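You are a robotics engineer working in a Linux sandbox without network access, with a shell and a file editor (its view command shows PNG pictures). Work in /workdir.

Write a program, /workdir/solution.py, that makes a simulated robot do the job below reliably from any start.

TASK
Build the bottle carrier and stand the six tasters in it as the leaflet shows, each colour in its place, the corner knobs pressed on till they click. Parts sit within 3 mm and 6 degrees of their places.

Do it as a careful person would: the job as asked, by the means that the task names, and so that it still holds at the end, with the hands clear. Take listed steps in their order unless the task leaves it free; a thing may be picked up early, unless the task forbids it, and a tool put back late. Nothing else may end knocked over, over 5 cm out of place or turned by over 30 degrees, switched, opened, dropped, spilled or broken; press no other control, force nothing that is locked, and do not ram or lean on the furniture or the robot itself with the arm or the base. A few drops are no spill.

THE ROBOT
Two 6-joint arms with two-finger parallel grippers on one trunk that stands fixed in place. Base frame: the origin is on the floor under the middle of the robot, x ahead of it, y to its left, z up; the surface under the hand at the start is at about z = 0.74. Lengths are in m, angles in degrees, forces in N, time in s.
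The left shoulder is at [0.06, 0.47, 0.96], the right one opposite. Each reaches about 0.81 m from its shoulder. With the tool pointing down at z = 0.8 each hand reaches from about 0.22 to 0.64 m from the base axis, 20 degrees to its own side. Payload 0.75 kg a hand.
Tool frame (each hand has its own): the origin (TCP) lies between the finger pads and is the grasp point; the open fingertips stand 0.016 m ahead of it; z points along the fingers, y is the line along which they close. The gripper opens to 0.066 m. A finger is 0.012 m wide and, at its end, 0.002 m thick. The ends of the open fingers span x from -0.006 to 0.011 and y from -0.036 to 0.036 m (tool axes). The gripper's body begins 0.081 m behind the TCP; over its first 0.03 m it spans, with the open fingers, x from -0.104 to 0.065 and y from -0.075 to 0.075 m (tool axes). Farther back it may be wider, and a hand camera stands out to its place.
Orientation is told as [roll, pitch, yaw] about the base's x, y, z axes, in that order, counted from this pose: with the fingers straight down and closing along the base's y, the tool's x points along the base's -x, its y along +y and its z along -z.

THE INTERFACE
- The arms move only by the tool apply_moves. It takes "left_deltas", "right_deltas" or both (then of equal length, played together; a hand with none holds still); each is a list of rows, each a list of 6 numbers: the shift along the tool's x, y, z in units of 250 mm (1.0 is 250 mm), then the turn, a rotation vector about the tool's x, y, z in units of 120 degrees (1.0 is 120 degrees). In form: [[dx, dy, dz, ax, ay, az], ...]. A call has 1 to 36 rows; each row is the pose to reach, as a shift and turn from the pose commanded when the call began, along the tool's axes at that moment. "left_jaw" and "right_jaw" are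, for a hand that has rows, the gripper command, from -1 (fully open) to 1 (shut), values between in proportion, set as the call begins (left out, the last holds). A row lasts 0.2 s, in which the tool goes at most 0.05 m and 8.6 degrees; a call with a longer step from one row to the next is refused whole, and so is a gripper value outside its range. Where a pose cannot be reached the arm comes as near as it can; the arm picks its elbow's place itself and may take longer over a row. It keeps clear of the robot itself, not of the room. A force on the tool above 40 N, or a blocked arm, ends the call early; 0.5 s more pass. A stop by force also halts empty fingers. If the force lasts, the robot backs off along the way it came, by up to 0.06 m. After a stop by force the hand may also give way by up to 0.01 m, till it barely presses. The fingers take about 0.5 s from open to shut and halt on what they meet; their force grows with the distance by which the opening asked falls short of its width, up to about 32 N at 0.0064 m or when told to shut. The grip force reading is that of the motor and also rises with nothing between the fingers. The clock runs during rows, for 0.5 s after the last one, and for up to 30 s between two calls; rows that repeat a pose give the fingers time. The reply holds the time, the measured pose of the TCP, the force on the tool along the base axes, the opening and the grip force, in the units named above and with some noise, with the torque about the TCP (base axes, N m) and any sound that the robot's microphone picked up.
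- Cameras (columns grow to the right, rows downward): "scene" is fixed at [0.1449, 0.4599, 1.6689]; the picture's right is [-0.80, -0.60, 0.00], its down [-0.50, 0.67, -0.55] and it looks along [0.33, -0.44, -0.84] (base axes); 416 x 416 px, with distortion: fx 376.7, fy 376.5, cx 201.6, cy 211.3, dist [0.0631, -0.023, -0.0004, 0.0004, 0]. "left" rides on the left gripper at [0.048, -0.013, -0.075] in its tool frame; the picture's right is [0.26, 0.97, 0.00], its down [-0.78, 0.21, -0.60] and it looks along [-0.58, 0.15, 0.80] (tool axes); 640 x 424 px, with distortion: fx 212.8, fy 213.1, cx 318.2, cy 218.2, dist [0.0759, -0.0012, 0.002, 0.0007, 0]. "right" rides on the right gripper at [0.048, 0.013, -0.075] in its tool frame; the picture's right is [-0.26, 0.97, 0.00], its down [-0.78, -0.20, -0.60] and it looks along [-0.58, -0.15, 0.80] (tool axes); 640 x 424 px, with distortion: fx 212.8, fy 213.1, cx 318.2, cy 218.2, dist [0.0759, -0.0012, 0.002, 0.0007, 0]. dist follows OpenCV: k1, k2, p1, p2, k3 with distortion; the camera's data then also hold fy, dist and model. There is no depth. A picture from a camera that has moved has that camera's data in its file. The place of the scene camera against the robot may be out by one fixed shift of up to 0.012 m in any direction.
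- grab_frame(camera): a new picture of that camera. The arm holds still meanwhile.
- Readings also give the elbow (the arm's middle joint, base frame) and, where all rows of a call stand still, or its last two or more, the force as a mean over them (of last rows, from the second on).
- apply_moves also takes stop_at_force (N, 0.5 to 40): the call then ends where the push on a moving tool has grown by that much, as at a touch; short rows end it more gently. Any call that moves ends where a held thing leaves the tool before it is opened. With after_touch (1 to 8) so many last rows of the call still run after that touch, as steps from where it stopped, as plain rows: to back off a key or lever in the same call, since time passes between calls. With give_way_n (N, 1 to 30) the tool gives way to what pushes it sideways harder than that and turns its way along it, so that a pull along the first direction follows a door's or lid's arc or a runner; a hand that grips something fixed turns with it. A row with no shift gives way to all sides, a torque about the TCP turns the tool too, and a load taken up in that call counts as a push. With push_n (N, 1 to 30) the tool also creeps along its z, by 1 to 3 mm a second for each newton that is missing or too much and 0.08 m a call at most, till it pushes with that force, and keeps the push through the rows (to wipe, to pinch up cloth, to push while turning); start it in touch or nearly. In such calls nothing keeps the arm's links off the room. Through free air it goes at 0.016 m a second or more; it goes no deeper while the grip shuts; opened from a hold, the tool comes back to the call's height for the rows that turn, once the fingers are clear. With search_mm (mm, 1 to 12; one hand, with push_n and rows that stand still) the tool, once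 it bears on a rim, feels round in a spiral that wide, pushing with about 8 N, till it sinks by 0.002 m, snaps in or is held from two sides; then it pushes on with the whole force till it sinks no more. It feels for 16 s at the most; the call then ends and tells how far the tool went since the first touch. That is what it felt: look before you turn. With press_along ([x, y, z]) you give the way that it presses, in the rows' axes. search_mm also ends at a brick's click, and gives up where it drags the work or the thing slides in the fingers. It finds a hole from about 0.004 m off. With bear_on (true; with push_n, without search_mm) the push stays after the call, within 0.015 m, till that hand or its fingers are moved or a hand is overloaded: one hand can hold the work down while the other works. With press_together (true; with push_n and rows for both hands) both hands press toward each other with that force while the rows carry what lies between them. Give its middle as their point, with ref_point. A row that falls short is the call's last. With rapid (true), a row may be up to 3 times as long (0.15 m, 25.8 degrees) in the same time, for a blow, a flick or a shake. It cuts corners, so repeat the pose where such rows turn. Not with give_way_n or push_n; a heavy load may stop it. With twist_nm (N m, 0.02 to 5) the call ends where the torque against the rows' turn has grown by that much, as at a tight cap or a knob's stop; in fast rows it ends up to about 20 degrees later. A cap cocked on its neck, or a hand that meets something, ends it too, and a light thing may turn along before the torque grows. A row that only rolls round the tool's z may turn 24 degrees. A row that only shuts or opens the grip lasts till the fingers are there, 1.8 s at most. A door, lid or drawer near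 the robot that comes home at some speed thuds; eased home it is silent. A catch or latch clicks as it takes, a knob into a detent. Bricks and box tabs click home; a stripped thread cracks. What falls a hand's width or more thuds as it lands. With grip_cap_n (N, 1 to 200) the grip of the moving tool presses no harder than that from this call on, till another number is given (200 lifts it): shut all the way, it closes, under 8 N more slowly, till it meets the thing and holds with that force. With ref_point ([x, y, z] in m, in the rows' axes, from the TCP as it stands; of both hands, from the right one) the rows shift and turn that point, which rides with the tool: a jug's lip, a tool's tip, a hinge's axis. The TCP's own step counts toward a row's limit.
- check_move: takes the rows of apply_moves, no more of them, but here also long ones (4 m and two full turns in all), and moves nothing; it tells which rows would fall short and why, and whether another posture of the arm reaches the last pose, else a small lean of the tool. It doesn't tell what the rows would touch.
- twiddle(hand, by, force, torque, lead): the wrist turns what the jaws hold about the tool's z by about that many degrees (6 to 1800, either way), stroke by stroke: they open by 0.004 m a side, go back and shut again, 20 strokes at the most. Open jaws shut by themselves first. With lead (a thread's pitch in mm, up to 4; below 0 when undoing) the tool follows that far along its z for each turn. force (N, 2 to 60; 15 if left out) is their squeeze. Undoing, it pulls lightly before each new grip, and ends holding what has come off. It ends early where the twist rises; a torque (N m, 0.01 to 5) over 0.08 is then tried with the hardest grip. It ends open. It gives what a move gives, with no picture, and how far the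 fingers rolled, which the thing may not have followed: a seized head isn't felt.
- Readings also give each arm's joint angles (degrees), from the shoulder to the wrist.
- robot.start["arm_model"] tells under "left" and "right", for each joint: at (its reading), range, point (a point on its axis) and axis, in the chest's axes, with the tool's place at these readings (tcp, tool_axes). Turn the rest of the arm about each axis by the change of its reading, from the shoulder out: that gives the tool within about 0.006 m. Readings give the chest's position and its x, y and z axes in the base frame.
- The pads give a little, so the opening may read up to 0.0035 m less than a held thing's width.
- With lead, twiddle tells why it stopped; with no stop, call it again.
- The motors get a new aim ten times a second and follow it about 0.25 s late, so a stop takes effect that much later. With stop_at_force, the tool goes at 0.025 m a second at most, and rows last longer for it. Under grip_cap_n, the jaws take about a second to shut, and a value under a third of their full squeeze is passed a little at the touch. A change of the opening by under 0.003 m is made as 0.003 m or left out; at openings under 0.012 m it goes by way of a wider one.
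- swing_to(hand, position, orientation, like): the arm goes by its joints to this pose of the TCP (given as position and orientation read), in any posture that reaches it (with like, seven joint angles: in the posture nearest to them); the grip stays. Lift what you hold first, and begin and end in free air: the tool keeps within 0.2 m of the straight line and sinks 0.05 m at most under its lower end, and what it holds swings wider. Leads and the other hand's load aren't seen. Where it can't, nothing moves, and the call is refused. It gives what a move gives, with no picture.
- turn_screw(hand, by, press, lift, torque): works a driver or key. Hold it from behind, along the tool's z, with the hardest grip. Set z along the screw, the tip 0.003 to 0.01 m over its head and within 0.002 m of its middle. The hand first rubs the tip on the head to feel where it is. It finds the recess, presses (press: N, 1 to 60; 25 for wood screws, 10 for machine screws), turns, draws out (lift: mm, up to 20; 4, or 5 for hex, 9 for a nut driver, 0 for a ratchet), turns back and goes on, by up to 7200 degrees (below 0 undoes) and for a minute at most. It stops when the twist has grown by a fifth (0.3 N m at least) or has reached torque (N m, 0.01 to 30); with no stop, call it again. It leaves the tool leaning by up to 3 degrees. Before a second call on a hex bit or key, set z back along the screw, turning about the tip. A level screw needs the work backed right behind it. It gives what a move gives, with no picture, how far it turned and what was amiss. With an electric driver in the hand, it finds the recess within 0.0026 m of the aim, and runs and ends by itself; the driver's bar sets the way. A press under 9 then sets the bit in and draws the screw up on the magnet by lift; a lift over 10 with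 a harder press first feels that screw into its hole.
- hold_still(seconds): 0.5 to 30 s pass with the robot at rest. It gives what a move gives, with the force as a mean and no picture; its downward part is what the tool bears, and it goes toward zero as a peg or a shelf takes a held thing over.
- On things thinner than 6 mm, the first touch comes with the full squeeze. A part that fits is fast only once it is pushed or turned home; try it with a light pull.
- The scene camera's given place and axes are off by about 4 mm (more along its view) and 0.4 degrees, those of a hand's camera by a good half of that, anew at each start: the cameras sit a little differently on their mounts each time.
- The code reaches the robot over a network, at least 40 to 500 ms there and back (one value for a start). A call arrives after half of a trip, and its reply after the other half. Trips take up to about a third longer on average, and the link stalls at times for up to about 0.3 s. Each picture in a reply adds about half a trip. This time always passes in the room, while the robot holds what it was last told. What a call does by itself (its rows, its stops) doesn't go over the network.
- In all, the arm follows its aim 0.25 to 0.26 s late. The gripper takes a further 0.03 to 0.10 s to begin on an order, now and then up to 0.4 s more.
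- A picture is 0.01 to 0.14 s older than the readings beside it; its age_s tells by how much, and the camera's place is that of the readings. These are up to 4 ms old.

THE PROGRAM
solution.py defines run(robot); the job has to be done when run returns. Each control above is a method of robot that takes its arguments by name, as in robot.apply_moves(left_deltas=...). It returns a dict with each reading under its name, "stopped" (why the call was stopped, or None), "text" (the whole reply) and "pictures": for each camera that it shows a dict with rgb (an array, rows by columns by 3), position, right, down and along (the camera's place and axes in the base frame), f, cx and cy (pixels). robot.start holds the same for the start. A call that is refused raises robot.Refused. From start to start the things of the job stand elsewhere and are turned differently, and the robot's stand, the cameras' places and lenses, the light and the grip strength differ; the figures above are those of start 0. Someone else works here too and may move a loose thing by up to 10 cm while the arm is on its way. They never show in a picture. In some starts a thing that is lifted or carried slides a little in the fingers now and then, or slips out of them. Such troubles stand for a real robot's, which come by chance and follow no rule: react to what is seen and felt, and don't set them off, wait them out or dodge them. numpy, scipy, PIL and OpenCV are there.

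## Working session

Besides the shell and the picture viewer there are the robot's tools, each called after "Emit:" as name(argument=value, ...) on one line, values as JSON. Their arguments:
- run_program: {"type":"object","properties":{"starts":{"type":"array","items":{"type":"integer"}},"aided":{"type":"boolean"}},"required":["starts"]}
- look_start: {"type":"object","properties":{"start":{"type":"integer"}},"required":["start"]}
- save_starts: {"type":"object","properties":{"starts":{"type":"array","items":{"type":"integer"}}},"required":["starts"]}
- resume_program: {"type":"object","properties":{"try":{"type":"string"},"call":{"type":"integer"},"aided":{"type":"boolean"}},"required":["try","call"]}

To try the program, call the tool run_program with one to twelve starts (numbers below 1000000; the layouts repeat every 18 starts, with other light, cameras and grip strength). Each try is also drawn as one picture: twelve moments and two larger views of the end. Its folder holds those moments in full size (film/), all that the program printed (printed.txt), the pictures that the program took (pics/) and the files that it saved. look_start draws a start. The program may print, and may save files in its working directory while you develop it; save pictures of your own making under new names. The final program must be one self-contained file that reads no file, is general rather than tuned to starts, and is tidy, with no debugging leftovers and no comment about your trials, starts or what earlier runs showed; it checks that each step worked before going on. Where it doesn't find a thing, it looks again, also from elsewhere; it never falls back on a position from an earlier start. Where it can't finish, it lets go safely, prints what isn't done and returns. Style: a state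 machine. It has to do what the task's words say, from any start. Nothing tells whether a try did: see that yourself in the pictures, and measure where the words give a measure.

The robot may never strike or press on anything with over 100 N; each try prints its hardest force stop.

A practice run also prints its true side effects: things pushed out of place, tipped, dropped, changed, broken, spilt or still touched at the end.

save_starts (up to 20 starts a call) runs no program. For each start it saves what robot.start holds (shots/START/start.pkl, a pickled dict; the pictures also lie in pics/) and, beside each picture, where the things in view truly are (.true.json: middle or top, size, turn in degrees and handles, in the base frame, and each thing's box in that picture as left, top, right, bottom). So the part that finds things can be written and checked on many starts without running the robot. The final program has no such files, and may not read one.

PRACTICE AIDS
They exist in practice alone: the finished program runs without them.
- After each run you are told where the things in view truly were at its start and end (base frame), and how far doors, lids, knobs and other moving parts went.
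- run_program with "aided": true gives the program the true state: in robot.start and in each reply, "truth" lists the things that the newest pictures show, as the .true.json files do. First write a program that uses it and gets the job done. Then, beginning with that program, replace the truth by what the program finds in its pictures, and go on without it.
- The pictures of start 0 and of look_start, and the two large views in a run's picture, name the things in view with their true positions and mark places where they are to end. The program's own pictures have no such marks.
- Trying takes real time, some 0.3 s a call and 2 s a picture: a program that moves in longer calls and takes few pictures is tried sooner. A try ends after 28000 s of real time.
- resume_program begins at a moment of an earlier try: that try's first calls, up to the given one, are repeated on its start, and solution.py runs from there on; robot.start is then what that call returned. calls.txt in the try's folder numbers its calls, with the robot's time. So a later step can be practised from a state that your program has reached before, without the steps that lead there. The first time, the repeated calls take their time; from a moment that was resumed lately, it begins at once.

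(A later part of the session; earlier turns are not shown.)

```bash
cd /workdir; cat dev/src/50_calibration.py dev/src/60_finding.py
```

```text
# ---------------------------------------------------------------- calibration

Sighting = namedtuple("Sighting", "arm joints seen weight spot")


def weight_of(information, floor):
    """The matrix that turns an error of a fitted pose into standard deviations."""
    return np.linalg.cholesky(np.linalg.inv(np.linalg.inv(information + np.eye(6)) + np.diag(floor ** 2))).T


class Calibration:
    """Estimates the errors of both arms from the fingers and the base as their cameras see them."""

    def __init__(self, arms):
        self.arms, self.fingers, self.sightings, self.spots = arms, {}, [], []

    def see_fingers(self, shots):
        """Finds the fingers in the mean of some pictures, where they stand out against a blurred room."""
        mean = copy(shots[0])
        mean.light, mean.free = np.mean([shot.light for shot in shots], axis=0), np.ones(mean.rgb.shape[:2], bool)
        edges = FINGER_EDGES + [0, mean.opening / 2, 0]
        shape = Wires(np.vstack([edges, edges * [1, -1, 1]]))
        found = best_of(fit(shape, mean.tool @ shift(x, y), [mean], spread(5, 0.4), (12, 8, 5, 3, 2, 2))
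                        for x, y in product(span(4 * MM, 4 * MM), repeat=2))
        if found.score < 0.6:
            raise Trouble(f"the {mean.arm.side} camera doesn't show its fingers clearly")
        mount = inverse(found.pose) @ mean.pose
        self.fingers[mean.arm] = mount, weight_of(found.information, spread(0.15, 0.05))
        mean.arm.errors[9:] = gap(mean.arm.seat, mount)

    def new_spot(self, pose):
        """From now on the base stands near this pose."""
        self.spots.append([pose[0, 3], pose[1, 3], heading(pose)])

    @property
    def base(self):
        return on_table(*self.spots[-1])

    def see_base(self, shot, found):
        pose = min((found.pose, found.pose @ turn(Z, np.pi)), key=lambda p: np.abs(gap(self.base, p)[5]))
        flip = np.kron(np.eye(2), (inverse(pose) @ found.pose)[:3, :3])
        self.sightings.append(Sighting(shot.arm, shot.joints, inverse(shot.pose) @ pose,
                                       weight_of(flip @ found.information @ flip, spread(0.35, 0.15)),
                                       len(self.spots) - 1))

    def update(self):
        """Solves for the errors and for where the base stood; drops sightings that don't agree with the rest."""
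        start = np.r_[np.ravel([arm.errors for arm in self.arms]), np.ravel(self.spots)]
        scale = np.r_[ERROR_DOUBT, ERROR_DOUBT, np.tile([5 * MM, 5 * MM, DEG], len(self.spots))]
        misses = self.misses(least_squares(self.misses, start, x_scale=scale, loss="soft_l1", f_scale=1.5).x)
        worst = np.linalg.norm(misses[:6 * len(self.sightings)].reshape(-1, 6), axis=1)
        if worst.max(initial=0) > 12:
            del self.sightings[worst.argmax()]
            self.update()

    def misses(self, values):
        for arm, errors in zip(self.arms, values[:30].reshape(2, 15)):
            arm.errors = errors.copy()
        self.spots = values[30:].reshape(-1, 3).tolist()
        rows = np.zeros((len(self.sightings), 6))
        for arm in self.arms:
            own = [i for i, sighting in enumerate(self.sightings) if sighting.arm is arm]
            if own:
                joints, seen, weight, spot = map(np.array, zip(*(self.sightings[i][1:] for i in own)))
                errors = gap(arm.camera(joints) @ seen, on_table(*np.array(self.spots)[spot].T))
                rows[own] = (weight @ errors[..., None])[..., 0]
        fingers = [weight @ gap(inverse(mount), inverse(arm.mount)) for arm, (mount, weight) in self.fingers.items()]
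        return np.r_[rows.ravel(), np.ravel(fingers), values[:30] / np.tile(ERROR_DOUBT, 2)]



# ---------------------------------------------------------------- finding things

FLAT = spread((20, 20, 1), (0.3, 0.3, 5))
ROUND = spread(10, (25, 25, 0.01))


def peaks(merit, size, count):
    """Indices of the highest local maxima."""
    tops = np.argwhere(merit >= ndimage.maximum_filter(merit, size))
    return tops[np.argsort(-merit[tuple(tops.T)])[:count]]


def slab_guesses(shots, slab, colours, count=3, others=()):
    """Poses at which a patch of the slab's size and colours lies on the table, apart from the other things."""
    step, half = 5 * MM, slab.high[0]
    grid = table_grid(step, half[2])[:, :, 0]
    inner = np.minimum(sum(share(shots, colour, grid) for colour in colours), 1)
    for shape, pose in others:
        inner[shape.clearance(carry(inverse(pose), grid)) < 0.02] = 0
    table = share(shots, "table", grid)
    x, y = np.meshgrid(span(0.22, step), span(0.22, step), indexing="ij")
    yaws, merit = np.arange(0, np.pi, 5 * DEG), []
    for yaw in yaws:
        out = np.maximum(np.abs(x * np.cos(yaw) + y * np.sin(yaw)) - half[0],
                         np.abs(y * np.cos(yaw) - x * np.sin(yaw)) - half[1])
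        inside, around = (cv2.filter2D(image, -1, mask / mask.sum(), borderType=cv2.BORDER_CONSTANT)
                          for image, mask in ((inner, out < 0), (table, (out > 0) & (out < 0.025))))
        merit.append(inside * np.sqrt(np.maximum(around, 0)))
    return [on_table(*grid[i, j, :2], yaws[k]) for k, i, j in peaks(np.array(merit), (9, 11, 11), count)]


def fit_base_loosely(shot, guesses):
    """The base in one picture of a camera whose pose may be off by some degrees."""
    doubt, fits = spread(20, 5), []
    for guess in guesses:
        for tilt in ((0, 0), (1, 1), (1, -1), (-1, 1), (-1, -1)):
            start = guess @ motion(np.r_[0, 0, 0, np.multiply(tilt, 2.5 * DEG), 0])
            fits.append(fit(BASE, start, [shot], doubt, (12, 8, 6, 4, 3, 2, 2)))
            if fits[-1].score > 0.84 and fits[-1].count > 200:
                return fits[-1]
    return best_of(fits)


def find_base(shots):
    """Where the base stands, roughly; None if no picture shows it clearly."""
    for guess in slab_guesses(shots, BASE, ("base",)):
        for shot in clearest(shots, BASE, guess, 3)[::-1]:
            own = slab_guesses([shot], BASE, ("base",), 1)[0]
            found = fit_base_loosely(shot, own @ turn(Z, np.array([0, 15, -15, 30, -30, 90, 60, -60]) * DEG))
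            if found.score > 0.8 and found.count > 150 and distance(found.pose, guess) < 0.08:
                return on_table(*guess[:2, 3], heading(found.pose))
    return None


def find_rack(shots, boards):
    """The rack with these boards in it, each given as its shape and its pose on the rack."""
    rack, fits = Group([(RACK, np.eye(4))] + boards), []
    for guess, half_turns in product(slab_guesses(shots, RACK, ("wood", "base", "dark"), 2), (0, 1)):
        guess = guess @ turn(Z, half_turns * np.pi)
        views = clearest(shots, rack, guess, 4)
        axes = {X: span(16 * MM, 4 * MM), Y: span(24 * MM, 2 * MM), 5: span(4.5 * DEG, 1.5 * DEG)}
        fits.append(fit(rack, search(rack, guess, views, axes)[0], views, FLAT))
    return best_of(fits)


def find_tray(shots, others):
    guesses = [guess @ turn(Z, angle) for guess in slab_guesses(shots, TRAY, ("wood", "vivid"), 3, others)
               for angle in (0, np.pi / 2)]
    return best_of(fit(TRAY, guess, clearest(shots, TRAY, guess, 8), FLAT, (14, 10, 7, 5, 3, 2)) for guess in guesses)


def table_outline(shots):
    """The corners of the table top, as far as the arms can work on it."""
    grid = table_grid(4 * MM, 0)[:, :, 0]
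    grey = ndimage.binary_opening(share(shots, "table", grid, unless="vivid") > 0.5, np.ones((3, 3)))
    labels, _ = ndimage.label(grey)
    large = np.bincount(labels.ravel())[labels] > 150
    return cv2.convexHull(grid[grey & large][:, :2].astype(np.float32))[:, 0].astype(float)


def inside(outline, points):
    """How far within the convex outline the points lie."""
    inward = unit(np.roll(outline, -1, 0) - outline)[:, ::-1] * [-1, 1]
    return (points[..., :2] @ inward.T - (outline * inward).sum(1)).min(-1)


def rings(*sizes):
    """Points on circles about z, each given as (radius, z) in mm."""
    return np.array([(r * np.cos(a), r * np.sin(a), z) for r, z in sizes for a in np.arange(6) * 60 * DEG]) * MM


def axes_at(*slopes, step):
    """Directions all round, at these angles from straight up; all in degrees."""
    return [(turn(Z, yaw * DEG) @ turn(Y, slope * DEG))[:3, 2]
            for slope in slopes for yaw in range(0, 360 if slope % 180 else 1, step)]


def fit_bottle(guess, shots, others=()):
    views = clearest(shots, BOTTLE, guess, 7)
    rough = fit(BOTTLE.plain, guess, [shot.only("vivid") for shot in views], ROUND, (10, 6, 4), others)
    return best_of(fit(BOTTLE, rough.pose @ shift(z=slip), views, ROUND, (4, 3, 2), others)
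                   for slip in span(4 * MM, 4 * MM))


def colour_of(pose, shots):
    """The colour of the bottle at this pose, and how much of it is vivid at all."""
    points = carry(pose, rings((12, -10), (12, 5), (6, 40)))
    shares = {colour: share(shots, colour, points).mean() for colour in ("red", "yellow", "green")}
    return max(shares, key=shares.get), share(shots, "vivid", points).mean()


def find_bottles(shots, others, count):
    """Fits of the likeliest bottles that are not among the other things."""
    step = 6 * MM
    grid = table_grid(step, np.arange(0, 0.125, step), 0.3)
    evidence = share(shots, "vivid", grid) ** 2
    core = rings((15, -30), (15, -15), (15, 0), (15, 14), (7, 28), (7, 42))
    shell = rings((30, -25), (30, 5), (22, 42), (8, -55), (8, 57))
    found, taken, others = [], list(others), list(others)
    for _ in range(count + 3):
        for shape, pose in taken:
            evidence[shape.clearance(carry(inverse(pose), grid)) < step] = 0
        smooth = ndimage.uniform_filter(evidence, 3)
        middles, trials = grid[smooth >= 0.75 * smooth.max()], []
        for axis in axes_at(0, 68, 90, 102, step=15):
            within, around = (ndimage.map_coordinates(
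                evidence, ((middles[:, None] + carry(along(axis, 0 * UP), points) - grid[0, 0, 0]) / step).T,
                order=1).mean(0) for points in (core, shell))
            merit = within - 0.6 * around
            trials.append((merit.max(), along(axis, middles[merit.argmax()])))
        guess = max(trials, key=lambda trial: trial[0])[1]
        bottle = fit_bottle(guess, shots, others)
        taken = [(BOTTLE, guess), (BOTTLE, bottle.pose)]
        if bottle.score > 0.45 and colour_of(bottle.pose, shots)[1] > 0.6:
            found.append(bottle)
            others.append((BOTTLE, bottle.pose))
        if len(found) == count:
            break
    return found


def open_views(shots, shape, pose, others, count):
    """The clearest of the pictures in which none of the other things hides the shape's middle."""
    views = [shot for shot in shots if not hidden(pose[None, :3, 3], shot.pose[:3, 3], others)[0]]
    return clearest(views or shots, shape, pose, count)


def hover(shape, pose, others):
    """How far the shape is from touching the table or one of the other things."""
    points = carry(pose, shape.skin)
    return min([points[:, 2].min() - TABLE]
               + [other.clearance(carry(inverse(place), points)).min() for other, place in others])


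def fit_knob(middle, shots, others):
    """A knob near this point, however it lies."""
    near = [(shape, pose) for shape, pose in others if shape.clearance(carry(inverse(pose), middle[None])) < 0.04]
    views = open_views(shots, KNOB, frame(position=middle), [other for other in others if other[0] is not TRAY], 6)
    masks = [shot.only("dark") for shot in views]
    middle = fit(KNOB.plain, frame(position=middle), masks, spread(10, 0.01), (10, 6)).pose[:3, 3]

    def merit(found):
        return found.score + 0.04 * found.pose[2, 2] - 40 * abs(hover(KNOB, found.pose, near))

    rough = [fit(KNOB.plain, along(axis, middle), masks, spread(10, (4, 4, 0.01)), (6, 4))
             for axis in axes_at(0, 35, 90, step=30)]
    rough = sorted((fit(KNOB, found.pose, views, ROUND, (4, 3)) for found in rough), key=merit)
    return max((fit(KNOB, found.pose @ turn(X, flip), views, ROUND, (3, 2, 2), near)
                for found in rough[-3:] for flip in (0, np.pi)), key=merit)


def find_knobs(shots, others, outline, count):
    """Fits of the likeliest knobs that are not among the other things."""
    grid = table_grid(3 * MM, np.arange(8, 24, 5) * MM, 0.3)
    dark = share(shots, "dark", grid, unless="vivid")
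    merit = ndimage.uniform_filter(dark, (7, 7, 1)) - 0.8 * ndimage.uniform_filter(dark, (17, 17, 1))
    merit[inside(outline, grid) < 0] = 0
    found = []
    for middle in grid[tuple(peaks(merit, 7, count + 8).T)]:
        known = others + [(KNOB, knob.pose) for knob in found]
        if len(found) < count and all(shape.clearance(carry(inverse(pose), middle[None]))[0] > 3 * MM
                                      for shape, pose in known if shape is not TRAY):
            knob = fit_knob(middle, shots, others)
            if knob.score > 0.5:
                found.append(knob)
    return found


def refit(shape, pose, shots, doubt, others=(), enough=0.7):
    """A thing that should be near the pose; it is sought a little farther where it doesn't show clearly there."""
    found = fit(shape, pose, shots, doubt, (5, 3, 2, 2), others)
    if found.score < enough:
        axes = {X: span(10 * MM, MM), Y: span(10 * MM, MM), 5: span(min(1.5 * doubt[5], 6 * DEG), DEG)}
        found = best_of([found] + [fit(shape, guess, shots, doubt, others=others)
                                   for guess in search(shape, pose, shots, axes, others)])
    return found


def between_pads(pose):
    """The nearest pose, in the tool frame, in which a thing's middle plane is that of the fingers."""
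    return shift(pose[X, 3], 0, pose[Z, 3]) @ turn(Y, np.arctan2(-pose[X, Z], -pose[Z, Z])) @ DOWN


def fit_held(shape, in_hand, shot, others, margin):
    """The held thing, in the tool frame. It counts as having slid or pivoted where that fits better by the margin."""
    pads = shot.tool @ PAD
    held = Group([(shape, inverse(PAD) @ between_pads(in_hand))])
    doubt = spread((3, 0.15, 5), (0.3, 6, 0.15)) if isinstance(shape, Boxes) else spread((3, 0.4, 5), (2, 6, 0.01))
    still = fit(held, pads, [shot], np.minimum(doubt, spread(0.1, 0.05)), (2,), others)
    moved = best_of(fit(held, shift(z=-slide) @ pads @ turn(Y, pivot), [shot], doubt, (4, 3, 2, 2), others, pads)
                    for slide, pivot in product((0, 5 * MM, 10 * MM), span(15 * DEG, 3 * DEG)))
    if moved.score < still.score + margin:
        return still._replace(pose=in_hand)
    return moved._replace(pose=inverse(shot.tool) @ moved.pose @ held.members[0][1])
```

```bash
cd /workdir; cat dev/src/70_planning.py
```

```text
# ---------------------------------------------------------------- what is where, and how to handle it

Grip = namedtuple("Grip", "hold width cost")
Hold = namedtuple("Hold", "cost tool")
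Leg = namedtuple("Leg", "cost arm grip start end")
DRAG_OPENING = 0.044


class Thing:
    """Something on the table; seat is its pose on its bearer, the rack or the base, if it has one."""

    def __init__(self, name, pose, bearer=None):
        self.name, self.shape = name, SHAPES[name]
        self.bearer, self.seat = bearer, pose

    @property
    def pose(self):
        return self.bearer.pose @ self.seat if self.bearer else self.seat

    def put(self, pose, bearer=None):
        self.bearer, self.seat = bearer, inverse(bearer.pose) @ pose if bearer else pose


def grip_at(x, z, tilt, width, cost):
    """The pads at this point of a thing, closing along its y; x, z and width in mm, tilt in degrees."""
    return Grip(shift(x * MM, 0, z * MM) @ turn(Y, tilt * DEG) @ DOWN @ inverse(PAD), width * MM, cost)


def grips_of(shape):
    if shape is KNOB:
        return [grip_at(0, 1.5, tilt, 28, 0) for tilt in range(-120, 121, 8)]
    if shape is BOTTLE:
        return ([grip_at(0, 41.5, tilt, 26.6, 0) for tilt in range(-56, 57, 8)]
                + [grip_at(0, 4, side * tilt, 44, 0) for tilt in range(48, 130, 9) for side in (-1, 1)])
    # Long boards are held off their middle, so that the camera sees one end.
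    nearest = max(0, shape.half[X] / MM - 60)
    return [grip_at(-nearest - more, shape.half[Z] / MM - 13.5, tilt, 2 * shape.half[Y] / MM,
                    (tilt / 12) ** 2 + (more / 20) ** 2) for more in (0, 12, 20) for tilt in (0, -6, 6, -12, 12, -20, 20)]


def levelled(pose):
    """A round thing's pose, turned about its axis so that its y is level."""
    axis = pose[:3, 2]
    return frame(position=pose[:3, 3]) @ turn(Z, np.arctan2(axis[Y], axis[X])) @ turn(Y, np.arccos(min(axis[Z], 1)))


def stances(shape, pose, racked=False):
    """Poses in which the thing may be taken to be when it is gripped, and what each costs."""
    if isinstance(shape, Boxes):
        leans = span(12 * DEG, 2 * DEG) if racked else np.zeros(1)
        leaning = pose @ shift(z=-shape.half[Z]) @ turn(X, leans) @ shift(z=shape.half[Z])
        return np.vstack([leaning, leaning @ turn(Z, np.pi)]), np.tile((leans / (3 * DEG)) ** 2, 2)
    if pose[2, 2] > np.cos(8 * DEG):
        return frame(position=pose[:3, 3]) @ turn(Z, np.arange(24) * 15 * DEG), np.zeros(24)
    angles = span(20 * DEG, 10 * DEG)
    return levelled(pose) @ turn(Z, np.r_[angles, angles + np.pi]), np.tile((angles / (10 * DEG)) ** 2, 2)


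def opening_for(grip):
    return min(grip.width + 18 * MM, OPEN)


class Scene:
    """The things on the table, and the room they leave to the hands."""

    def __init__(self, outline, base, rack, tray):
        self.outline, self.base, self.rack, self.tray = outline, base, rack, tray
        self.things = [base, rack, tray]

    def others(self, *but):
        return [(thing.shape, thing.pose) for thing in self.things if thing not in but]

    def load_of(self, bearer):
        return [thing for thing in self.things if thing.bearer is bearer]

    def loose(self, name):
        return [thing for thing in self.things if thing.name == name and thing.bearer is not self.base]

    @staticmethod
    def clearance(points, solids, most=0.03):
        flat = points.reshape(-1, 3)
        nearest = np.full(len(flat), most)
        low = np.flatnonzero(flat[:, Z] < OVERHEAD)
        for shape, pose in solids:
            near = low[np.linalg.norm(flat[low] - pose[:3, 3], axis=1) < shape.radius + most]
            nearest[near] = np.minimum(nearest[near], shape.clearance(carry(inverse(pose), flat[near])))
        return nearest.reshape(points.shape[:-1])

    def room(self, points, solids, farthest):
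        """How far the points keep from the solids, the table, the leaflet behind and the things beyond the rack."""
        height = points[..., Z] - TABLE
        leaflet = max(0.63, farthest + 0.015) + 0.55 * height - points[..., X]
        aside = self.rack.pose[:3, X] * np.sign(self.rack.pose[Y, X])
        beyond = np.maximum(height - 0.12, RACK.half[X] + 0.015 - (points - self.rack.pose[:3, 3]) @ aside)
        return np.minimum.reduce([self.clearance(points, solids), height, leaflet, beyond]).min(-1)

    def holds(self, arm, thing, pose, grips, straight=0.015, racked=False):
        """For each grip, the best way to have the thing in it at the pose, with so much of a straight way up."""
        poses, costs = stances(thing.shape, pose, racked)
        solids, farthest = self.others(thing), carry(pose, thing.shape.skin)[:, X].max()
        holds = []
        for grip in grips:
            tools = poses @ grip.hold
            leeway = np.minimum(arm.leeway(tools), arm.leeway(shift(z=straight) @ tools))
            able = np.flatnonzero((leeway > 0) & (tools[:, 2, 2] < 0.05))
            if not len(able):
                holds.append(Hold(np.inf, None))
                continue
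            hand = hand_points(opening_for(grip))
            lifted = arm.raised(tools[able], np.array([[0], [0.008], [0.022], [0.04], [0.07]]))
            room = self.room(carry(lifted, hand), solids, farthest)
            room[0] = np.minimum(room[0], self.clearance(carry(lifted[0], hand), [(thing.shape, pose)]).min(-1))
            tilt, tight = np.arccos(np.minimum(-tools[able, 2, 2], 1)), room[1:].min(0)
            cost = (costs[able] + (tilt / (35 * DEG)) ** 2 + np.maximum(1 - leeway[able] / (10 * DEG), 0) ** 2
                    + 4 * np.maximum(1 - tight / (9 * MM), 0) ** 2)
            cost[(room[0] < 0.5 * MM) | (tight < 1.5 * MM)] = np.inf
            holds.append(Hold(cost.min(), tools[able[cost.argmin()]]))
        return holds

    def floor(self, point):
        """The height of what a thing would stand on there, or None where it isn't safely level."""
        local = np.abs(carry(inverse(self.tray.pose), point[None])[0, :2])
        within = (TRAY.half[:2] - local).min()
        if within > 0.03:
            return TABLE + TRAY.half[Z]
        return TABLE if within < -0.03 and inside(self.outline, point) > 0.04 else None

    def free_spots(self, thing, keep_off=(), count=12):
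        """Places, well apart, where the thing can be set down with the most room about it."""
        grid = table_grid(0.015, 0.025, 0.3).reshape(-1, 3)
        room = np.minimum(self.clearance(grid, self.others(thing, self.tray) + list(keep_off), 0.1), 0.65 - grid[:, X])
        spots = []
        for index in np.argsort(-room)[:(room > 0.04).sum()]:
            point = grid[index]
            if all(np.linalg.norm(point[:2] - spot[:2]) > 0.065 for spot in spots) and self.floor(point):
                spots.append(np.r_[point[:2], self.floor(point)])
        return spots[:count]

    def rests(self, thing, lying, keep_off=()):
        """Poses in which a round thing can be set down."""
        shape, poses = thing.shape, []
        for spot in self.free_spots(thing, keep_off):
            poses.append(frame(position=spot + shape.half[Z] * UP))
            for yaw in np.arange(8 * lying) * 45 * DEG:
                pose = frame(position=spot + shape.half[X] * UP) @ turn(Z, yaw) @ turn(Y, np.pi / 2)
                points = carry(pose, shape.skin)
                if (self.clearance(points, self.others(thing, self.tray) + list(keep_off)).min() > 0.015
                        and self.floor(spot - 0.4 * shape.half[Z] * pose[:3, Z]) == spot[Z] and points[:, X].max() < 0.63
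                        and self.clearance(points + MM * UP, [(TRAY, self.tray.pose)]).min() > 0):
                    poses.append(pose)
        return poses

    def route(self, arms, thing, goals, rests=(), straight=0.015):
        """The first leg of the cheapest way to one of the goals, through rests if need be; None if there is none."""
        grips, poses = grips_of(thing.shape), [thing.pose, *rests, *goals]
        holds = [[self.holds(arm, thing, pose, grips, straight if i > len(rests) else 0.015,
                             racked=i == 0 and thing.bearer is self.rack) for arm in arms]
                 for i, pose in enumerate(poses)]
        costs = np.array([[[hold.cost for hold in row] for row in rows] for rows in holds])
        legs = costs[:, None] + costs[None] + [grip.cost for grip in grips] + 2.5
        if thing.shape is BOTTLE:
            lying = np.array([pose[2, 2] < np.cos(20 * DEG) for pose in poses])
            by_cap = np.array([grip.width < 0.03 for grip in grips])
            legs += 8 * (lying[:, None] | lying)[:, :, None, None] * by_cap
        to_go = np.where(np.arange(len(poses)) > len(rests), 0, np.inf)
        for _ in range(2):
            to_go = np.minimum(to_go, (legs.min((2, 3)) + to_go).min(1))
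        totals = legs[0, 1:] + to_go[1:, None, None]
        if np.isinf(totals.min()):
            return None
        end, arm, grip = np.unravel_index(totals.argmin(), totals.shape)
        return Leg(totals.min(), arms[arm], grips[grip], holds[0][arm][grip].tool, poses[end + 1])

    def base_path(self, left, right):
        """Poses along which to draw the base to where both arms can work on it, and the things in its way."""
        here = np.array([*self.base.pose[:2, 3], heading(self.base.pose)])
        goals = np.array([here, *product(np.arange(0.3, 0.56, 0.01), np.arange(-0.1, 0.3, 0.01),
                                         here[2] + span(90 * DEG, 7.5 * DEG))])
        poses = on_table(*goals.T)[:, None]
        hands = poses @ shift(*np.array([(-80.7, 0), (80.7, 0), (0, -54.2), (0, 54.2)]).T * MM, 0.136) @ DOWN
        posts = (poses @ POSTS)[..., :3, 3]
        way = np.linalg.norm((goals - here) * [1, 1, 0.15], axis=1)
        cost = (np.maximum(np.linalg.norm(left.stretch(hands), axis=-1).max(1) - REACH + 0.012, 0) / 0.003
                + np.maximum(np.linalg.norm(posts - right.shoulder, axis=-1).max(1) - 0.6, 0) / 0.025
                + np.maximum(0.022 - inside(self.outline, posts).min(1), 0) / 0.001 + way / 0.15 + 1.5 * (way > 0))
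        rim = BASE.skin[BASE.skin[:, Z] < 0.1 * MM][::2] + 5 * MM * UP
        slabs = [(RACK, self.rack.pose), (TRAY, self.tray.pose)]
        cost += np.maximum(0.012 - self.clearance(carry(poses[:, 0], rim[::2]), slabs).min(-1), 0) / 0.002
        best = np.union1d(np.argsort(cost)[:3000], 0)
        paths = on_table(*np.moveaxis(np.linspace(here, goals[best], 13, axis=1), -1, 0))
        points = carry(paths, rim)
        fixed = self.clearance(points, slabs).min(-1)
        loose = [thing for thing in self.things if isinstance(thing.shape, Lathe) and not thing.bearer]
        rooms = [self.clearance(points + 0.01 * UP, [(thing.shape, thing.pose)]).min(-1) for thing in loose]
        blocking = np.array([(room[:, -1] < 0.012) | (room.min(1) < 0.004) for room in rooms]).reshape(-1, len(best))
        cost = cost[best] + 4 * blocking.sum(0)
        cost[fixed.min(1) < min(0.004, fixed[0, 0] - MM)] = np.inf
        choice = cost.argmin()
        return paths[choice] if choice else paths[0, :1], [t for t, b in zip(loose, blocking[:, choice]) if b]

    def drag_hold(self, arms, path):
        """The arm, and its tool's pose on the base, that are best for drawing the base along the path by a post."""
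        grips = np.array([post @ turn(Z, quarter * np.pi / 2) @ grip_at(0, 58, tilt, 20, 0).hold
                          for post, quarter, tilt in product(POSTS, range(4), range(-40, 41, 10))])
        tools = path[:, None] @ grips
        tools = np.vstack([tools, shift(z=0.035) @ tools[[0, -1]]])
        room = self.room(carry(tools, hand_points(DRAG_OPENING)), self.others(self.base), 0.6).min(0)
        cost = (np.arccos(np.minimum(-grips[:, 2, 2], 1)) / (25 * DEG)) ** 2 + np.where(room < 4 * MM, np.inf, 0)
        leeway = np.array([arm.leeway(tools).min(0) for arm in arms])
        cost = np.where(leeway > 0, cost + np.maximum(1 - leeway / (12 * DEG), 0) ** 2, np.inf)
        if np.isinf(cost.min()):
            raise Trouble("no hand can take the base by a post")
        arm, grip = np.unravel_index(cost.argmin(), cost.shape)
        return arms[arm], grips[grip]
```

```bash
cd /workdir; cat dev/src/80_job.py; cat dev/hook.py dev/mk.py dev/x_all.py dev/util.py dev/build.sh dev/said.sh
```

```text
# ---------------------------------------------------------------- the job

def seat_at(x, y, z, yaw=0):
    return shift(x * MM, y * MM, FLOOR + z * MM) @ turn(Z, yaw * DEG)


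# The leaflet's steps: what goes where on the base.
STEPS = [[("end board", seat_at(x, 0, 30, 90)) for x in (-80.7, 80.7)],
         [("slat", seat_at(0, y, 15)) for y in (54.2, -54.2)],
         [("slat", seat_at(0, y, 45)) for y in (54.2, -54.2)],
         [("long divider", seat_at(0, 0, 22))],
         [("short divider", seat_at(x, 0, 22, 90)) for x in (-26.25, 26.25)],
         [("knob", seat_at(x, y, 68.3)) for x in (-83.5, 83.5) for y in (57, -57)],
         [(f"{colour} bottle", seat_at(x, 26.25, 48)) for x, colour in ((-52.5, "red"), (0, "yellow"), (52.5, "green"))],
         [(f"{colour} bottle", seat_at(x, -26.25, 48)) for x, colour in ((-52.5, "green"), (0, "yellow"), (52.5, "red"))]]
# Points of the table to look at, as (x, y, yaw of the hand in degrees).
SURVEY = {"left": [(0.35, 0.33, 0), (0.56, 0.33, 0), (0.48, 0.36, -90), (0.50, 0.14, -90), (0.55, 0.10, -10),
                   (0.34, 0.10, -10)],
          "right": [(0.31, -0.32, 0), (0.47, -0.32, 0), (0.62, -0.32, 0), (0.56, -0.37, 90), (0.38, -0.37, 70),
                    (0.47, -0.20, 90), (0.56, -0.06, 100), (0.61, -0.14, 10), (0.46, -0.10, 10), (0.31, -0.10, 10),
                    (0.40, -0.12, -80)]}
# Views of the base that exercise the wrist, as (distance, yaw from outward, lean, sway), the last three in degrees.
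GAUGING = [(0.20, 0, 0, 0), (0.16, 75, 0, 15), (0.17, 145, 10, 0), (0.14, 20, 30, -15), (0.16, -75, 0, -15),
           (0.14, -130, 10, 10)]


Fitting = namedtuple("Fitting", "rim lift tolerance")


def fitting_of(shape):
    """At what height a thing meets its place, from how far above that it is aimed, and how well."""
    if shape is KNOB:
        return Fitting(POST_TOP + PEG.half[Z], 6 * MM, spread((0.5, 0.5, 99), (2, 2, 99)))
    if shape is BOTTLE:
        return Fitting(POST_TOP, 15 * MM, spread((1, 1, 99), (2, 2, 99)))
    return Fitting(POST_TOP, 14 * MM, spread((0.45, 0.5, 99), (1.5, 1, 0.5 * MM / shape.half[X] / DEG)))


class Job:
    """The state machine: each state is a method that returns the next one."""

    def __init__(self, robot):
        self.left, self.right = self.arms = [Arm(robot, "left"), Arm(robot, "right")]
        self.calibration = Calibration(self.arms)
        self.scene = None
        self.to_do = [list(step) for step in STEPS]
        self.thing = self.leg = self.seat = self.in_hand = None

    # ---- looking

    def park(self, arm):
        if distance(arm.tool(), arm.parking) > 0.02:
            arm.travel(arm.parking)

    def use(self, arm):
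        """Takes the other arm out of the way."""
        self.park(self.left if arm is self.right else self.right)
        return arm

    def look(self, arm, point, away, yaw, lean=0, sway=0):
        """A picture of the point, or None where the arm can't reach such a view."""
        pose = arm.viewpoint(np.asarray(point), away, yaw, lean, sway)
        if pose is None or carry(pose, hand_points(OPEN))[:, Z].min() < OVERHEAD - 0.02:
            return None
        self.use(arm).travel(pose)
        return arm.picture()

    def scan(self, arm):
        shots = [self.look(arm, (x, y, TABLE), 0.25, yaw * DEG) for x, y, yaw in SURVEY[arm.side]]
        return [shot for shot in shots if shot]

    def gauge(self, arm, shots=()):
        """Calibrates the arm on the base, with some close views and the given pictures."""
        calibration, close, earlier = self.calibration, [], list(self.calibration.sightings)
        for away, yaw, lean, sway in GAUGING:
            middle = calibration.base[:3, 3] + 0.03 * UP
            outward = np.arctan2(*(middle - arm.shoulder)[1::-1])
            shot = self.look(arm, middle, away, outward + yaw * DEG, lean * DEG, sway * DEG)
            if shot:
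                close.append(shot)
                found = fit_base_loosely(shot, [calibration.base, *slab_guesses([shot], BASE, ("base",), 1)])
                if found.score > 0.75 and found.count > 150:
                    calibration.see_base(shot, found)
                    calibration.update()
        calibration.sightings = earlier
        for shot in [*close, *shots]:
            found = fit(BASE, calibration.base, [shot], spread(4, 1), (5, 3, 2, 2))
            if found.score > 0.75 and found.count > 150:
                calibration.see_base(shot, found)
        calibration.update()
        return close

    def find_carrier(self, shots):
        """Corrects the base's pose by pictures in which it shows with what is in it."""
        base, load = self.scene.base, self.scene.load_of(self.scene.base)
        carrier = Group([(BASE, np.eye(4))] + [(thing.shape, thing.seat) for thing in load])
        others = self.scene.others(base, self.thing, *load)
        if self.in_hand is not None:
            others.append((self.thing.shape, shots[-1].tool @ self.in_hand))
        found = refit(carrier, base.pose, shots, spread((8, 8, 0.7), (0.2, 0.2, 3)), others)
        if found.score < 0.6:
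            raise Trouble("the base isn't where it was")
        base.put(found.pose)
        return found

    def find_again(self, thing, shots):
        """Corrects the pose of a thing that is about to be taken."""
        scene, doubt = self.scene, spread(6, (3, 3, 0.01))
        if thing.bearer is scene.rack:
            load = scene.load_of(scene.rack)
            rack = Group([(RACK, np.eye(4))] + [(board.shape, board.seat) for board in load])
            scene.rack.put(refit(rack, scene.rack.pose, shots, spread((8, 8, 1), (0.3, 0.3, 2))).pose)
            doubt = spread((3, 0.7, 0.4), (2, 0.3, 0.7))
        elif thing.bearer is scene.base:
            doubt = spread(2, 2)
        found = refit(thing.shape, thing.pose, shots, doubt, scene.others(thing), 0.6)
        if found.score < 0.45 or found.count < 20:
            raise Trouble(f"the {thing.name} isn't where it was")
        thing.put(found.pose, thing.bearer)
        return found

    def find_in_hand(self, shot, margin):
        found = fit_held(self.thing.shape, self.in_hand, shot, self.scene.others(self.thing), margin)
        self.in_hand = found.pose
        return found

    def observe(self, margin=0.12):
        """Looks at the held thing and at the carrier under it; tells whether the thing has moved in the fingers."""
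        shot, before = self.leg.arm.picture(), self.in_hand
        self.find_carrier([shot])
        return self.find_in_hand(shot, margin).pose is not before

    # ---- the held thing and its place

    @property
    def fitting(self):
        return fitting_of(self.thing.shape)

    @property
    def foot(self):
        """The middle of the held thing's underside, in the tool frame."""
        return self.in_hand @ shift(z=-self.thing.shape.half[Z])

    @property
    def entry(self):
        """The held thing's pose as it meets the mouth of its place."""
        above = self.fitting.rim + self.thing.shape.half[Z] - self.goal[Z, 3]
        return self.scene.base.pose @ self.goal @ shift(z=above) @ self.offset

    @property
    def inspection(self):
        """A tool pose near the entry at which the held thing shows against the plain floor of the base."""
        aside = -0.022 if isinstance(self.thing.shape, Boxes) else 0
        return self.leg.arm.raised(self.entry @ shift(aside) @ inverse(self.in_hand), self.fitting.lift + 8 * MM)

    def height_over(self, pose):
        """How much higher than at the pose the two ends of the held thing's underside are."""
        half = self.thing.shape.half
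        ends = np.array([[-half[X], 0, -half[Z]], [half[X], 0, -half[Z]]])
        return carry(inverse(pose) @ self.leg.arm.tool() @ self.in_hand, ends)[:, Z] + half[Z]

    def try_again(self, complaint):
        """Counts a failed attempt, and shifts the next one a little in case the pictures mislead."""
        self.attempts += 1
        if self.attempts > 10:
            raise Trouble(complaint)
        self.offset = shift(*CHANCE.uniform(-1, 1, 2) * min(self.attempts - 1, 4) * 0.3 * MM)
        return self.inspect

    # ---- states

    def start(self):
        for arm in self.arms:
            arm.swing(arm.solve(arm.parking))
        return self.survey

    def survey(self):
        """Calibrates both arms and finds all the things."""
        shots = {}
        for arm in self.arms:
            shots[arm] = self.scan(arm)
            self.calibration.see_fingers(shots[arm])
        base = find_base(shots[self.left])
        if base is None:
            raise Trouble("the base doesn't show")
        self.calibration.new_spot(base)
        for arm in self.arms:
            shots[arm] += self.gauge(arm, shots[arm])
        left, right = shots[self.left], shots[self.right]
        rack = find_rack(left, [(SHAPES[name], seat) for name, seat in RACKED])
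        tray = find_tray(right, [(RACK, rack.pose), (BASE, self.calibration.base)])
        if min(rack.score, tray.score) < 0.55:
            raise Trouble("the rack or the tray doesn't show")
        scene = self.scene = Scene(table_outline(left + right), Thing("base", self.calibration.base),
                                   Thing("rack", rack.pose), Thing("tray", tray.pose))
        scene.things += [Thing(name, seat, scene.rack) for name, seat in RACKED]
        for bottle in find_bottles(right, scene.others(), 6):
            scene.things.append(Thing(colour_of(bottle.pose, right)[0] + " bottle", bottle.pose))
        scene.things += [Thing("knob", knob.pose) for knob in find_knobs(right, scene.others(), scene.outline, 4)]
        return self.place_base

    def place_base(self):
        """Draws the base by a post to where both arms can work on it."""
        scene = self.scene
        path, blocking = scene.base_path(self.left, self.right)
        if len(path) > 1:
            arm, hold = scene.drag_hold(self.arms, path)
            self.use(arm).jaws(DRAG_OPENING)
            arm.travel(shift(z=0.035) @ scene.base.pose @ hold)
            self.find_carrier([arm.picture()])
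            arm.line(scene.base.pose @ hold, pace=0.01)
            if not 0.016 < arm.jaws(0) < 0.022:
                raise Trouble("the fingers missed the base's post")
            arm.follow(arm.solve(path @ hold))
            scene.base.put(arm.tool() @ inverse(hold))
            arm.jaws(DRAG_OPENING)
            arm.line(shift(z=0.035) @ arm.tool())
            arm.jaws(OPEN)
            self.calibration.new_spot(scene.base.pose)
            for arm in self.arms[::-1]:
                self.gauge(arm)
            scene.base.put(self.calibration.base)
        if (scene.base.pose[:3, 3] - self.right.shoulder) @ scene.base.pose[:3, Y] < 0:
            scene.base.put(scene.base.pose @ turn(Z, np.pi))
        return self.choose

    def choose(self):
        """Picks the next thing, where it goes and how it gets there."""
        self.to_do = [step for step in self.to_do if step]
        if not self.to_do:
            return self.finish
        scene = self.scene
        name, self.seat = self.to_do[0][0]
        arms = [self.left] if isinstance(SHAPES[name], Boxes) else self.arms
        legs = [(scene.route(arms, thing, [scene.base.pose @ self.seat]), thing) for thing in scene.loose(name)]
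        legs = [(leg, thing) for leg, thing in legs if leg]
        if not legs:
            raise Trouble(f"there is no way to bring a {name} to its place")
        self.leg, self.thing = min(legs, key=lambda pair: pair[0].cost)
        return self.pick

    def pick(self):
        arm, thing, grip = self.use(self.leg.arm), self.thing, self.leg.grip
        hold = inverse(thing.pose) @ self.leg.start
        arm.jaws(opening_for(grip))
        arm.travel(arm.raised(thing.pose @ hold, 0.07))
        shots = [arm.picture()]
        self.find_again(thing, shots)
        arm.line(arm.raised(thing.pose @ hold, 0.028))
        self.find_again(thing, shots + [arm.picture()])
        arm.settle(thing.pose @ hold, 1.2 * MM)
        if not -4 * MM < arm.jaws(0) - grip.width < 2 * MM:
            raise Trouble(f"the fingers missed the {thing.name}")
        self.in_hand = between_pads(inverse(arm.tool()) @ thing.pose @ hold @ inverse(grip.hold))
        arm.line(arm.raised(arm.tool(), 0.02), pace=0.01)
        thing.put(thing.pose)
        return self.bring

    def bring(self):
        """Carries the thing to above its place."""
        arm, thing = self.leg.arm, self.thing
        goal = self.scene.holds(arm, thing, self.leg.end, [self.leg.grip])[0].tool
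        self.goal = inverse(self.scene.base.pose) @ goal @ inverse(self.leg.grip.hold)
        self.attempts, self.offset = 0, np.eye(4)
        arm.travel(self.inspection, carry(self.in_hand, thing.shape.skin))
        return self.inspect

    def inspect(self):
        """Measures how the thing sits in the fingers."""
        arm = self.leg.arm
        if distance(arm.tool(), self.inspection) > 6 * MM:
            arm.line(shift(z=self.inspection[Z, 3] - arm.tool()[Z, 3]) @ arm.tool(), learn=False)
            arm.line(self.inspection)
        self.observe(-1)
        return self.aim

    def aim(self):
        arm, fitting = self.leg.arm, self.fitting
        for _ in range(4):
            arm.take_aim(self.entry @ inverse(self.in_hand), self.foot, fitting.tolerance, fitting.lift)
            if self.observe():
                return self.try_again(f"the {self.thing.name} keeps moving in the fingers")
            if arm.poised(self.entry @ inverse(self.in_hand), self.foot, 1.7 * fitting.tolerance):
                break
        return self.dip

    def dip(self):
        """Sets the thing into the mouth of its place; lifts it again if it sits up on the rim."""
        arm = self.leg.arm
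        before = arm.joints
        arm.dip(self.height_over(self.entry).mean() + 10 * MM, self.foot)
        self.observe()
        if self.height_over(self.entry).max() < -3 * MM:
            return self.lower
        arm.follow([before], learn=False)
        return self.try_again(f"the {self.thing.name} doesn't enter its place")

    def lower(self):
        """Lets the thing down till it stands on its seat; eases it up and down again where it catches."""
        arm = self.leg.arm
        for _ in range(4):
            goal = self.scene.base.pose @ self.goal
            for beyond in (1.5 * MM, 3.5 * MM):
                arm.line(shift(z=-beyond) @ goal @ inverse(self.in_hand), pace=0.004, learn=False)
                if self.height_over(goal).mean() < 0.3 * MM:
                    break
            self.observe(0.2)
            if self.height_over(goal).mean() < 2 * MM:
                break
            arm.line(shift(z=self.height_over(goal).mean() + 6 * MM) @ goal @ inverse(self.in_hand), learn=False)
            self.observe(0.2)
        return self.release

    def release(self):
        arm, thing = self.leg.arm, self.thing
        thing.put(self.scene.base.pose @ self.goal, self.scene.base)
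        arm.jaws(self.leg.grip.width + 12 * MM)
        self.in_hand = None
        arm.line(arm.raised(arm.tool(), max(0.03, TABLE + 0.115 - arm.tool()[Z, 3])), pace=0.01)
        arm.jaws(OPEN)
        return self.check

    def check(self):
        """Looks whether the thing sits where it belongs."""
        arm, thing = self.leg.arm, self.thing
        shots = [self.look(arm, thing.pose[:3, 3], 0.14, heading(thing.pose) + turn * DEG) for turn in (60,)]
        self.find_carrier(shots)
        found = self.find_again(thing, shots)
        thing.put(self.scene.base.pose @ self.goal, self.scene.base)
        self.to_do[0].pop(0)
        return self.choose

    def finish(self):
        return None

import pickle, time, traceback, base64, zlib, io, sys
np.set_printoptions(precision=2, suppress=True, linewidth=200)
LOG = {'shots': [], 'marks': [], 'fits': []}
U = np.array([1e3]*3+[57.296]*3)
NAMED = {k: v for k, v in globals().items() if isinstance(v, (Boxes, Lathe))}
_picture = Arm.picture
def picture(self):
    s = _picture(self); s.number = len(LOG['shots'])
    LOG['shots'].append((self.side, s.joints, s.opening, self.errors.copy(), self.reply['t']))
    return s
Arm.picture = picture
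class Counted:
    def __init__(s, robot, n): s.robot, s.n, s.start, s.Refused = robot, n, robot.start, robot.Refused
    def __getattr__(s, name):
        f = getattr(s.robot, name)
        def g(**k):
            s.n += 1; r = f(**k)
            if name == 'grab_frame': LOG.setdefault('truth', []).append(r.get('truth'))
            return r
        return g
class P(pickle.Pickler):
    def persistent_id(s, o):
        if isinstance(o, Counted): return 'robot'
        if isinstance(o, Shot): return 'none'
        if isinstance(o, dict) and 'pictures' in o: return 'reply'
        if isinstance(o, type) and globals().get(o.__name__) is o: return 'class ' + o.__name__
        for k, v in NAMED.items():
            if v is o: return k
def pack(o):
    b = io.BytesIO(); P(b).dump(o); return b.getvalue()
def unpack(data, robot=None):
    class Q(pickle.Unpickler):
        def persistent_load(s, k):
            return robot if k == 'robot' else None if k == 'none' else (robot.start if robot else {}) if k == 'reply' else globals()[k[6:]] if k.startswith('class ') else NAMED[k]
    return Q(io.BytesIO(data)).load()
def dump(job=None):
    if job is not None:
        LOG['errors'] = {a.side: a.errors for a in job.arms}; LOG['spots'] = job.calibration.spots
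    pickle.dump(LOG, open('log.pkl', 'wb'))
def say(*a): LOG.setdefault('said', []).append(' '.join(map(str, a)))
def traced(name, keep):
    f = globals()[name]
    def g(*a, **k):
        r = f(*a, **k); keep(r, *a, **k); return r
    globals()[name] = g
CHECKPOINT = None
def drive(robot, until=lambda job, state: False, on_trouble=None):
    if CHECKPOINT:
        data = zlib.decompress(base64.b64decode(CHECKPOINT)); R = Counted(robot, 0)
        job, name, R.n = unpack(data, R); state = getattr(job, name)
        for a in job.arms: a.__dict__.setdefault('lag_error', np.zeros(6))
    else:
        R = Counted(robot, 0); job = Job(R); state = job.start
    try:
        while state and not until(job, state.__name__):
            LOG['marks'].append((R.n, state.__name__, len(LOG['shots']), pack((job, state.__name__, R.n))))
            say(f'[{R.n} {state.__name__} {job.thing.name if job.thing else ""} pic{len(LOG["shots"])}]')
            state = job.step(state) if hasattr(job, 'step') else state()
        if state: LOG['marks'].append((R.n, state.__name__, len(LOG['shots']), pack((job, state.__name__, R.n))))
    except Exception:
        say(traceback.format_exc()); print(traceback.format_exc()[-500:])
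    dump(job); open('said.txt', 'w').write('\n'.join(LOG.get('said', [])) + '\n')
    return job
def watch(name):
    f = getattr(Job, name)
    def g(job, *a):
        b0, h0, t0 = job.scene.base.pose, job.in_hand, (job.thing.pose if job.thing else None)
        try: r = f(job, *a)
        except Trouble as e: say(' ', name, 'TROUBLE', e); raise
        d = gap(b0, job.scene.base.pose) if name == 'find_carrier' else gap(h0, job.in_hand) if name == 'find_in_hand' else gap(t0, job.thing.pose)
        say(' ', name, f'pic{len(LOG["shots"])-1} {r.score:.2f} {r.count}', (d * U).round(1)); return r
    setattr(Job, name, g)
for n in ('find_again',): watch(n)
def keep(name):
    f = getattr(Job, name)
    def g(job, *a):
        r = f(job, *a); LOG[name] = float(r.score); return r
    setattr(Job, name, g)
keep('find_carrier'); keep('find_in_hand')
_observe = Job.observe
def observe(job, *m):
    b0, h0 = job.scene.base.pose, job.in_hand
    r = _observe(job, *m); a = job.leg.arm
    e = gap(job.scene.base.pose @ job.goal @ shift(z=-job.thing.shape.half[Z]), a.tool() @ job.foot) * U
    LOG.setdefault('obs', {})[len(LOG['shots']) - 1] = pack(job)
    say(f'  pic{len(LOG["shots"])-1} n{a.robot.n}', e.round(1), f"B{LOG['find_carrier']:.2f}", (gap(b0, job.scene.base.pose) * U)[[0, 1, 5]].round(1), f"H{LOG['find_in_hand']:.2f}", (gap(h0, job.in_hand) * U)[[0, 2, 4]].round(1) if r else '', 'F', a.reply[a.side + '_wrist_force'][2], true_of(job) if LOG['truth'][-1] else '')
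    return r
Job.observe = observe

def true_of(job):
    T = LOG['truth'][-1]; T = T['things'] if isinstance(T, dict) else T
    p = (job.leg.arm.tool() @ job.in_hand if job.in_hand is not None else job.thing.pose)[:3, 3]
    t = min(T, key=lambda t: np.linalg.norm(p - t['centre']))
    return f"T dz{(t['centre'][2]-p[2])*1e3:.0f} t{t['tilt']}" if np.linalg.norm(p - t['centre']) < .02 else ''
def save_said(job): dump(job); open('said.txt', 'w').write('\n'.join(LOG.get('said', [])) + '\n')
# usage: mk.py file [run start call] : builds solution.py = program + hook (+ checkpoint of that run at that call) + file
import sys,pickle,glob,os,zlib,base64
open('/workdir/dev/_state.py','w').write('\n')
if len(sys.argv)>2:
    d=[d for d in glob.glob('/workdir/runs/*') if int(d.split('/')[-1][:3])==int(sys.argv[2]) and d.endswith('start'+sys.argv[3])][0]
    m=[m for m in pickle.load(open(d+'/log.pkl','rb'))['marks'] if m[0]==int(sys.argv[4]) and (len(sys.argv)<6 or m[1]==sys.argv[5])][-1]; print(d,m[:3])
    open('/workdir/dev/_state.py','w').write('\nCHECKPOINT=%r\n'%base64.b64encode(zlib.compress(m[3])))
os.system('/workdir/dev/build.sh dev/hook.py dev/_state.py '+sys.argv[1]+'; cd /workdir; cat dev/hook.py >> dev/lib.py; python -m py_compile solution.py')
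def run(robot):
    drive(robot)
import sys,pickle,glob,json,time; sys.path.insert(0,'/workdir/dev')
from lib import *; from plot import *
np.set_printoptions(precision=2,suppress=True,linewidth=200)
U=np.array([1e3]*3+[57.296]*3)
class Fake:
    def __init__(s,r): s.start=r
    def grab_frame(s,camera): return {'pictures':{camera:s.pic}}
def arms(st=0):
    f=Fake(pickle.load(open(f'/workdir/shots/{st}/start.pkl','rb'))); return {h:Arm(f,h) for h in('left','right')}
def shot(arm,r,pic):
    arm.note(r); arm.robot.pic=pic; return arm.picture()
def view(s,items=(),z=1,flip=True,gam=.8,mask=False,others=(),crop=None):
    im=np.ascontiguousarray(s.rgb[...,::-1]); im=(255*(im/255.)**gam).astype(np.uint8)
    if mask: im[~s.free]=im[~s.free]//2+np.array([0,0,90],np.uint8)
    im=cv2.resize(im,None,fx=z,fy=z,interpolation=cv2.INTER_CUBIC); P=[]
    for k,(shape,pose) in enumerate(items):
        px=s.contour(shape,pose,[o for o in others if o[1] is not pose])[1]; P.append(px)
        for p in px: cv2.circle(im,tuple(np.round(((p+.5)*z-.5)*16).astype(int)),12,[(255,0,0),(255,0,255),(0,160,0),(255,200,0)][k%4],-1,cv2.LINE_AA,4)
    if crop is not None:
        P=np.vstack(P); c=(P.min(0)+P.max(0))/2*z if len(P) else (320*z,212*z); im=cv2.getRectSubPix(im,crop,tuple(map(float,c)))
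    return np.ascontiguousarray(im[::-1,::-1]) if flip else im
def save(ims,n=2): cv2.imwrite('/workdir/v/a.png',grid(ims,n))
CAL0={'left':np.r_[np.radians([-0.64,0.17,-0.11,2.21,0.64,-2.31]),np.array([-.76,-1.06,-.45,-1.17,-1.05,-3.96])/1e3,0,0,0],'right':np.r_[np.radians([.29,.11,-.25,-.68,-1.47,.84]),np.array([-5.2,-.3,-1.4,0,.4,2.1])/1e3,0,0,0]}
def classes(s):
    im=np.zeros(s.rgb.shape,np.uint8)+40
    for n,c in dict(table=(200,200,200),dark=(255,0,0),base=(0,110,220),red=(0,0,255),yellow=(0,255,255),green=(0,200,0)).items(): im[s.colours[n]]=c
    im[~s.free]=0
    return np.ascontiguousarray(im[::-1,::-1])
def rundir(n,st=None):
    ds=sorted(glob.glob('/workdir/runs/*'))
    if n in(None,'-'): n=int(ds[-1].split('/')[-1][:3])
    return [d for d in ds if int(d.split('/')[-1][:3])==int(n) and (st is None or d.endswith(f'start{st}'))][0]
class Run:
    def __init__(s,n=None,st=None,final=True):
        s.d=rundir(n,st); s.log=pickle.load(open(s.d+'/log.pkl','rb')); s.arms=arms(0); s.final=final
        s.files=[f for f in sorted(glob.glob(s.d+'/pics/*.png'),key=lambda f:int(f.split('/')[-1].split('_')[0])) if '/000_' not in f and 'scene' not in f][-len(s.log['shots']):]
        for h,e in s.log.get('errors',{}).items(): s.arms[h].errors=e
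    def __len__(s): return len(s.log['shots'])
    def __getitem__(s,i):
        h,q,w,e,t=s.log['shots'][i]; f=s.files[i]; p=json.load(open(f[:-3]+'json')); p['rgb']=np.ascontiguousarray(cv2.imread(f)[...,::-1]); a=s.arms[h]
        if not s.final: a=copy(a); a.errors=e
        a.opening=w; sh=Shot(a,p,q); sh.number=i; return sh
    def of(s,h): return [s[i] for i in range(len(s)) if s.log['shots'][i][0]==h]
def truth(st):
    o={}
    for f in glob.glob(f'/workdir/shots/{st%18}/pics/*.true.json'):
        for t in json.load(open(f))['things']: o[(t['name'],tuple(t['centre']))]=t
    return list(o.values())
def raw(f,arm):
    p=json.load(open(f[:-3]+'json')); p['rgb']=np.ascontiguousarray(cv2.imread(f)[...,::-1])
    R=Rotation.from_matrix(np.transpose([p['right'],p['down'],p['along']])).as_matrix()
    return Shot(arm,p,arm.backward(frame(R,p['position'])@inverse(arm.seat)))
SURV={st:(15 if st==5 else 16 if st<10 else 17) for st in range(18)}
def world(st):
    W=pickle.load(open(f'/workdir/dev/w{st}.pkl','rb')); A=arms(0)
    for h in A: A[h].errors=W['errors'][h]
    S=Scene(W['outline'],Thing('base',W['base']),Thing('rack',W['rack']),Thing('tray',W['tray']))
    S.things+=[Thing(n,p,S.rack) for n,p in RACKED]+[Thing(c+' bottle',p) for c,p in W['bottles']]+[Thing('knob',p) for p in W['knobs']]
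    return S,A['left'],A['right']
def topview(S,extra=(),k=900):
    im=np.full((int(.6*k),int(1.05*k),3),255,np.uint8); f=lambda p:np.c_[(.56-p[:,1])*k,(.8-p[:,0])*k].astype(np.int32)
    cv2.polylines(im,[f(S.outline)],True,(150,150,150))
    C=dict(red=(0,0,255),yellow=(0,200,255),green=(0,170,0),knob=(0,0,0),base=(0,100,200))
    for t in S.things: cv2.polylines(im,[cv2.convexHull(f(carry(t.pose,t.shape.skin)))],True,C.get(t.name.split()[0],(160,120,60)))
    for sh,p in extra: cv2.polylines(im,[cv2.convexHull(f(carry(p,sh.skin)))],True,(255,0,255))
    return im
def job_at(R,call=None,state=None):
    m=[m for m in R.log['marks'] if (call is None or m[0]==call) and (state is None or m[1]==state)][-1]
    return unpack(m[3])[0]
#!/bin/sh
# usage: build.sh [extra files appended]; always refreshes dev/lib.py (the plain program)
cd /workdir; cat dev/src/*.py > dev/lib.py; cat dev/lib.py "$@" > solution.py
#!/bin/sh
# said.sh [run-glob]
cd /workdir; cat $(ls -d runs/${1:-*}* | tail -1)/said.txt | tr -s ' ' | sed 's/\[ /[/g; s/ \]/]/g; s/-0\. /0 /g; s/\. / /g; s/\.\]/]/g' | cut -c1-140
```

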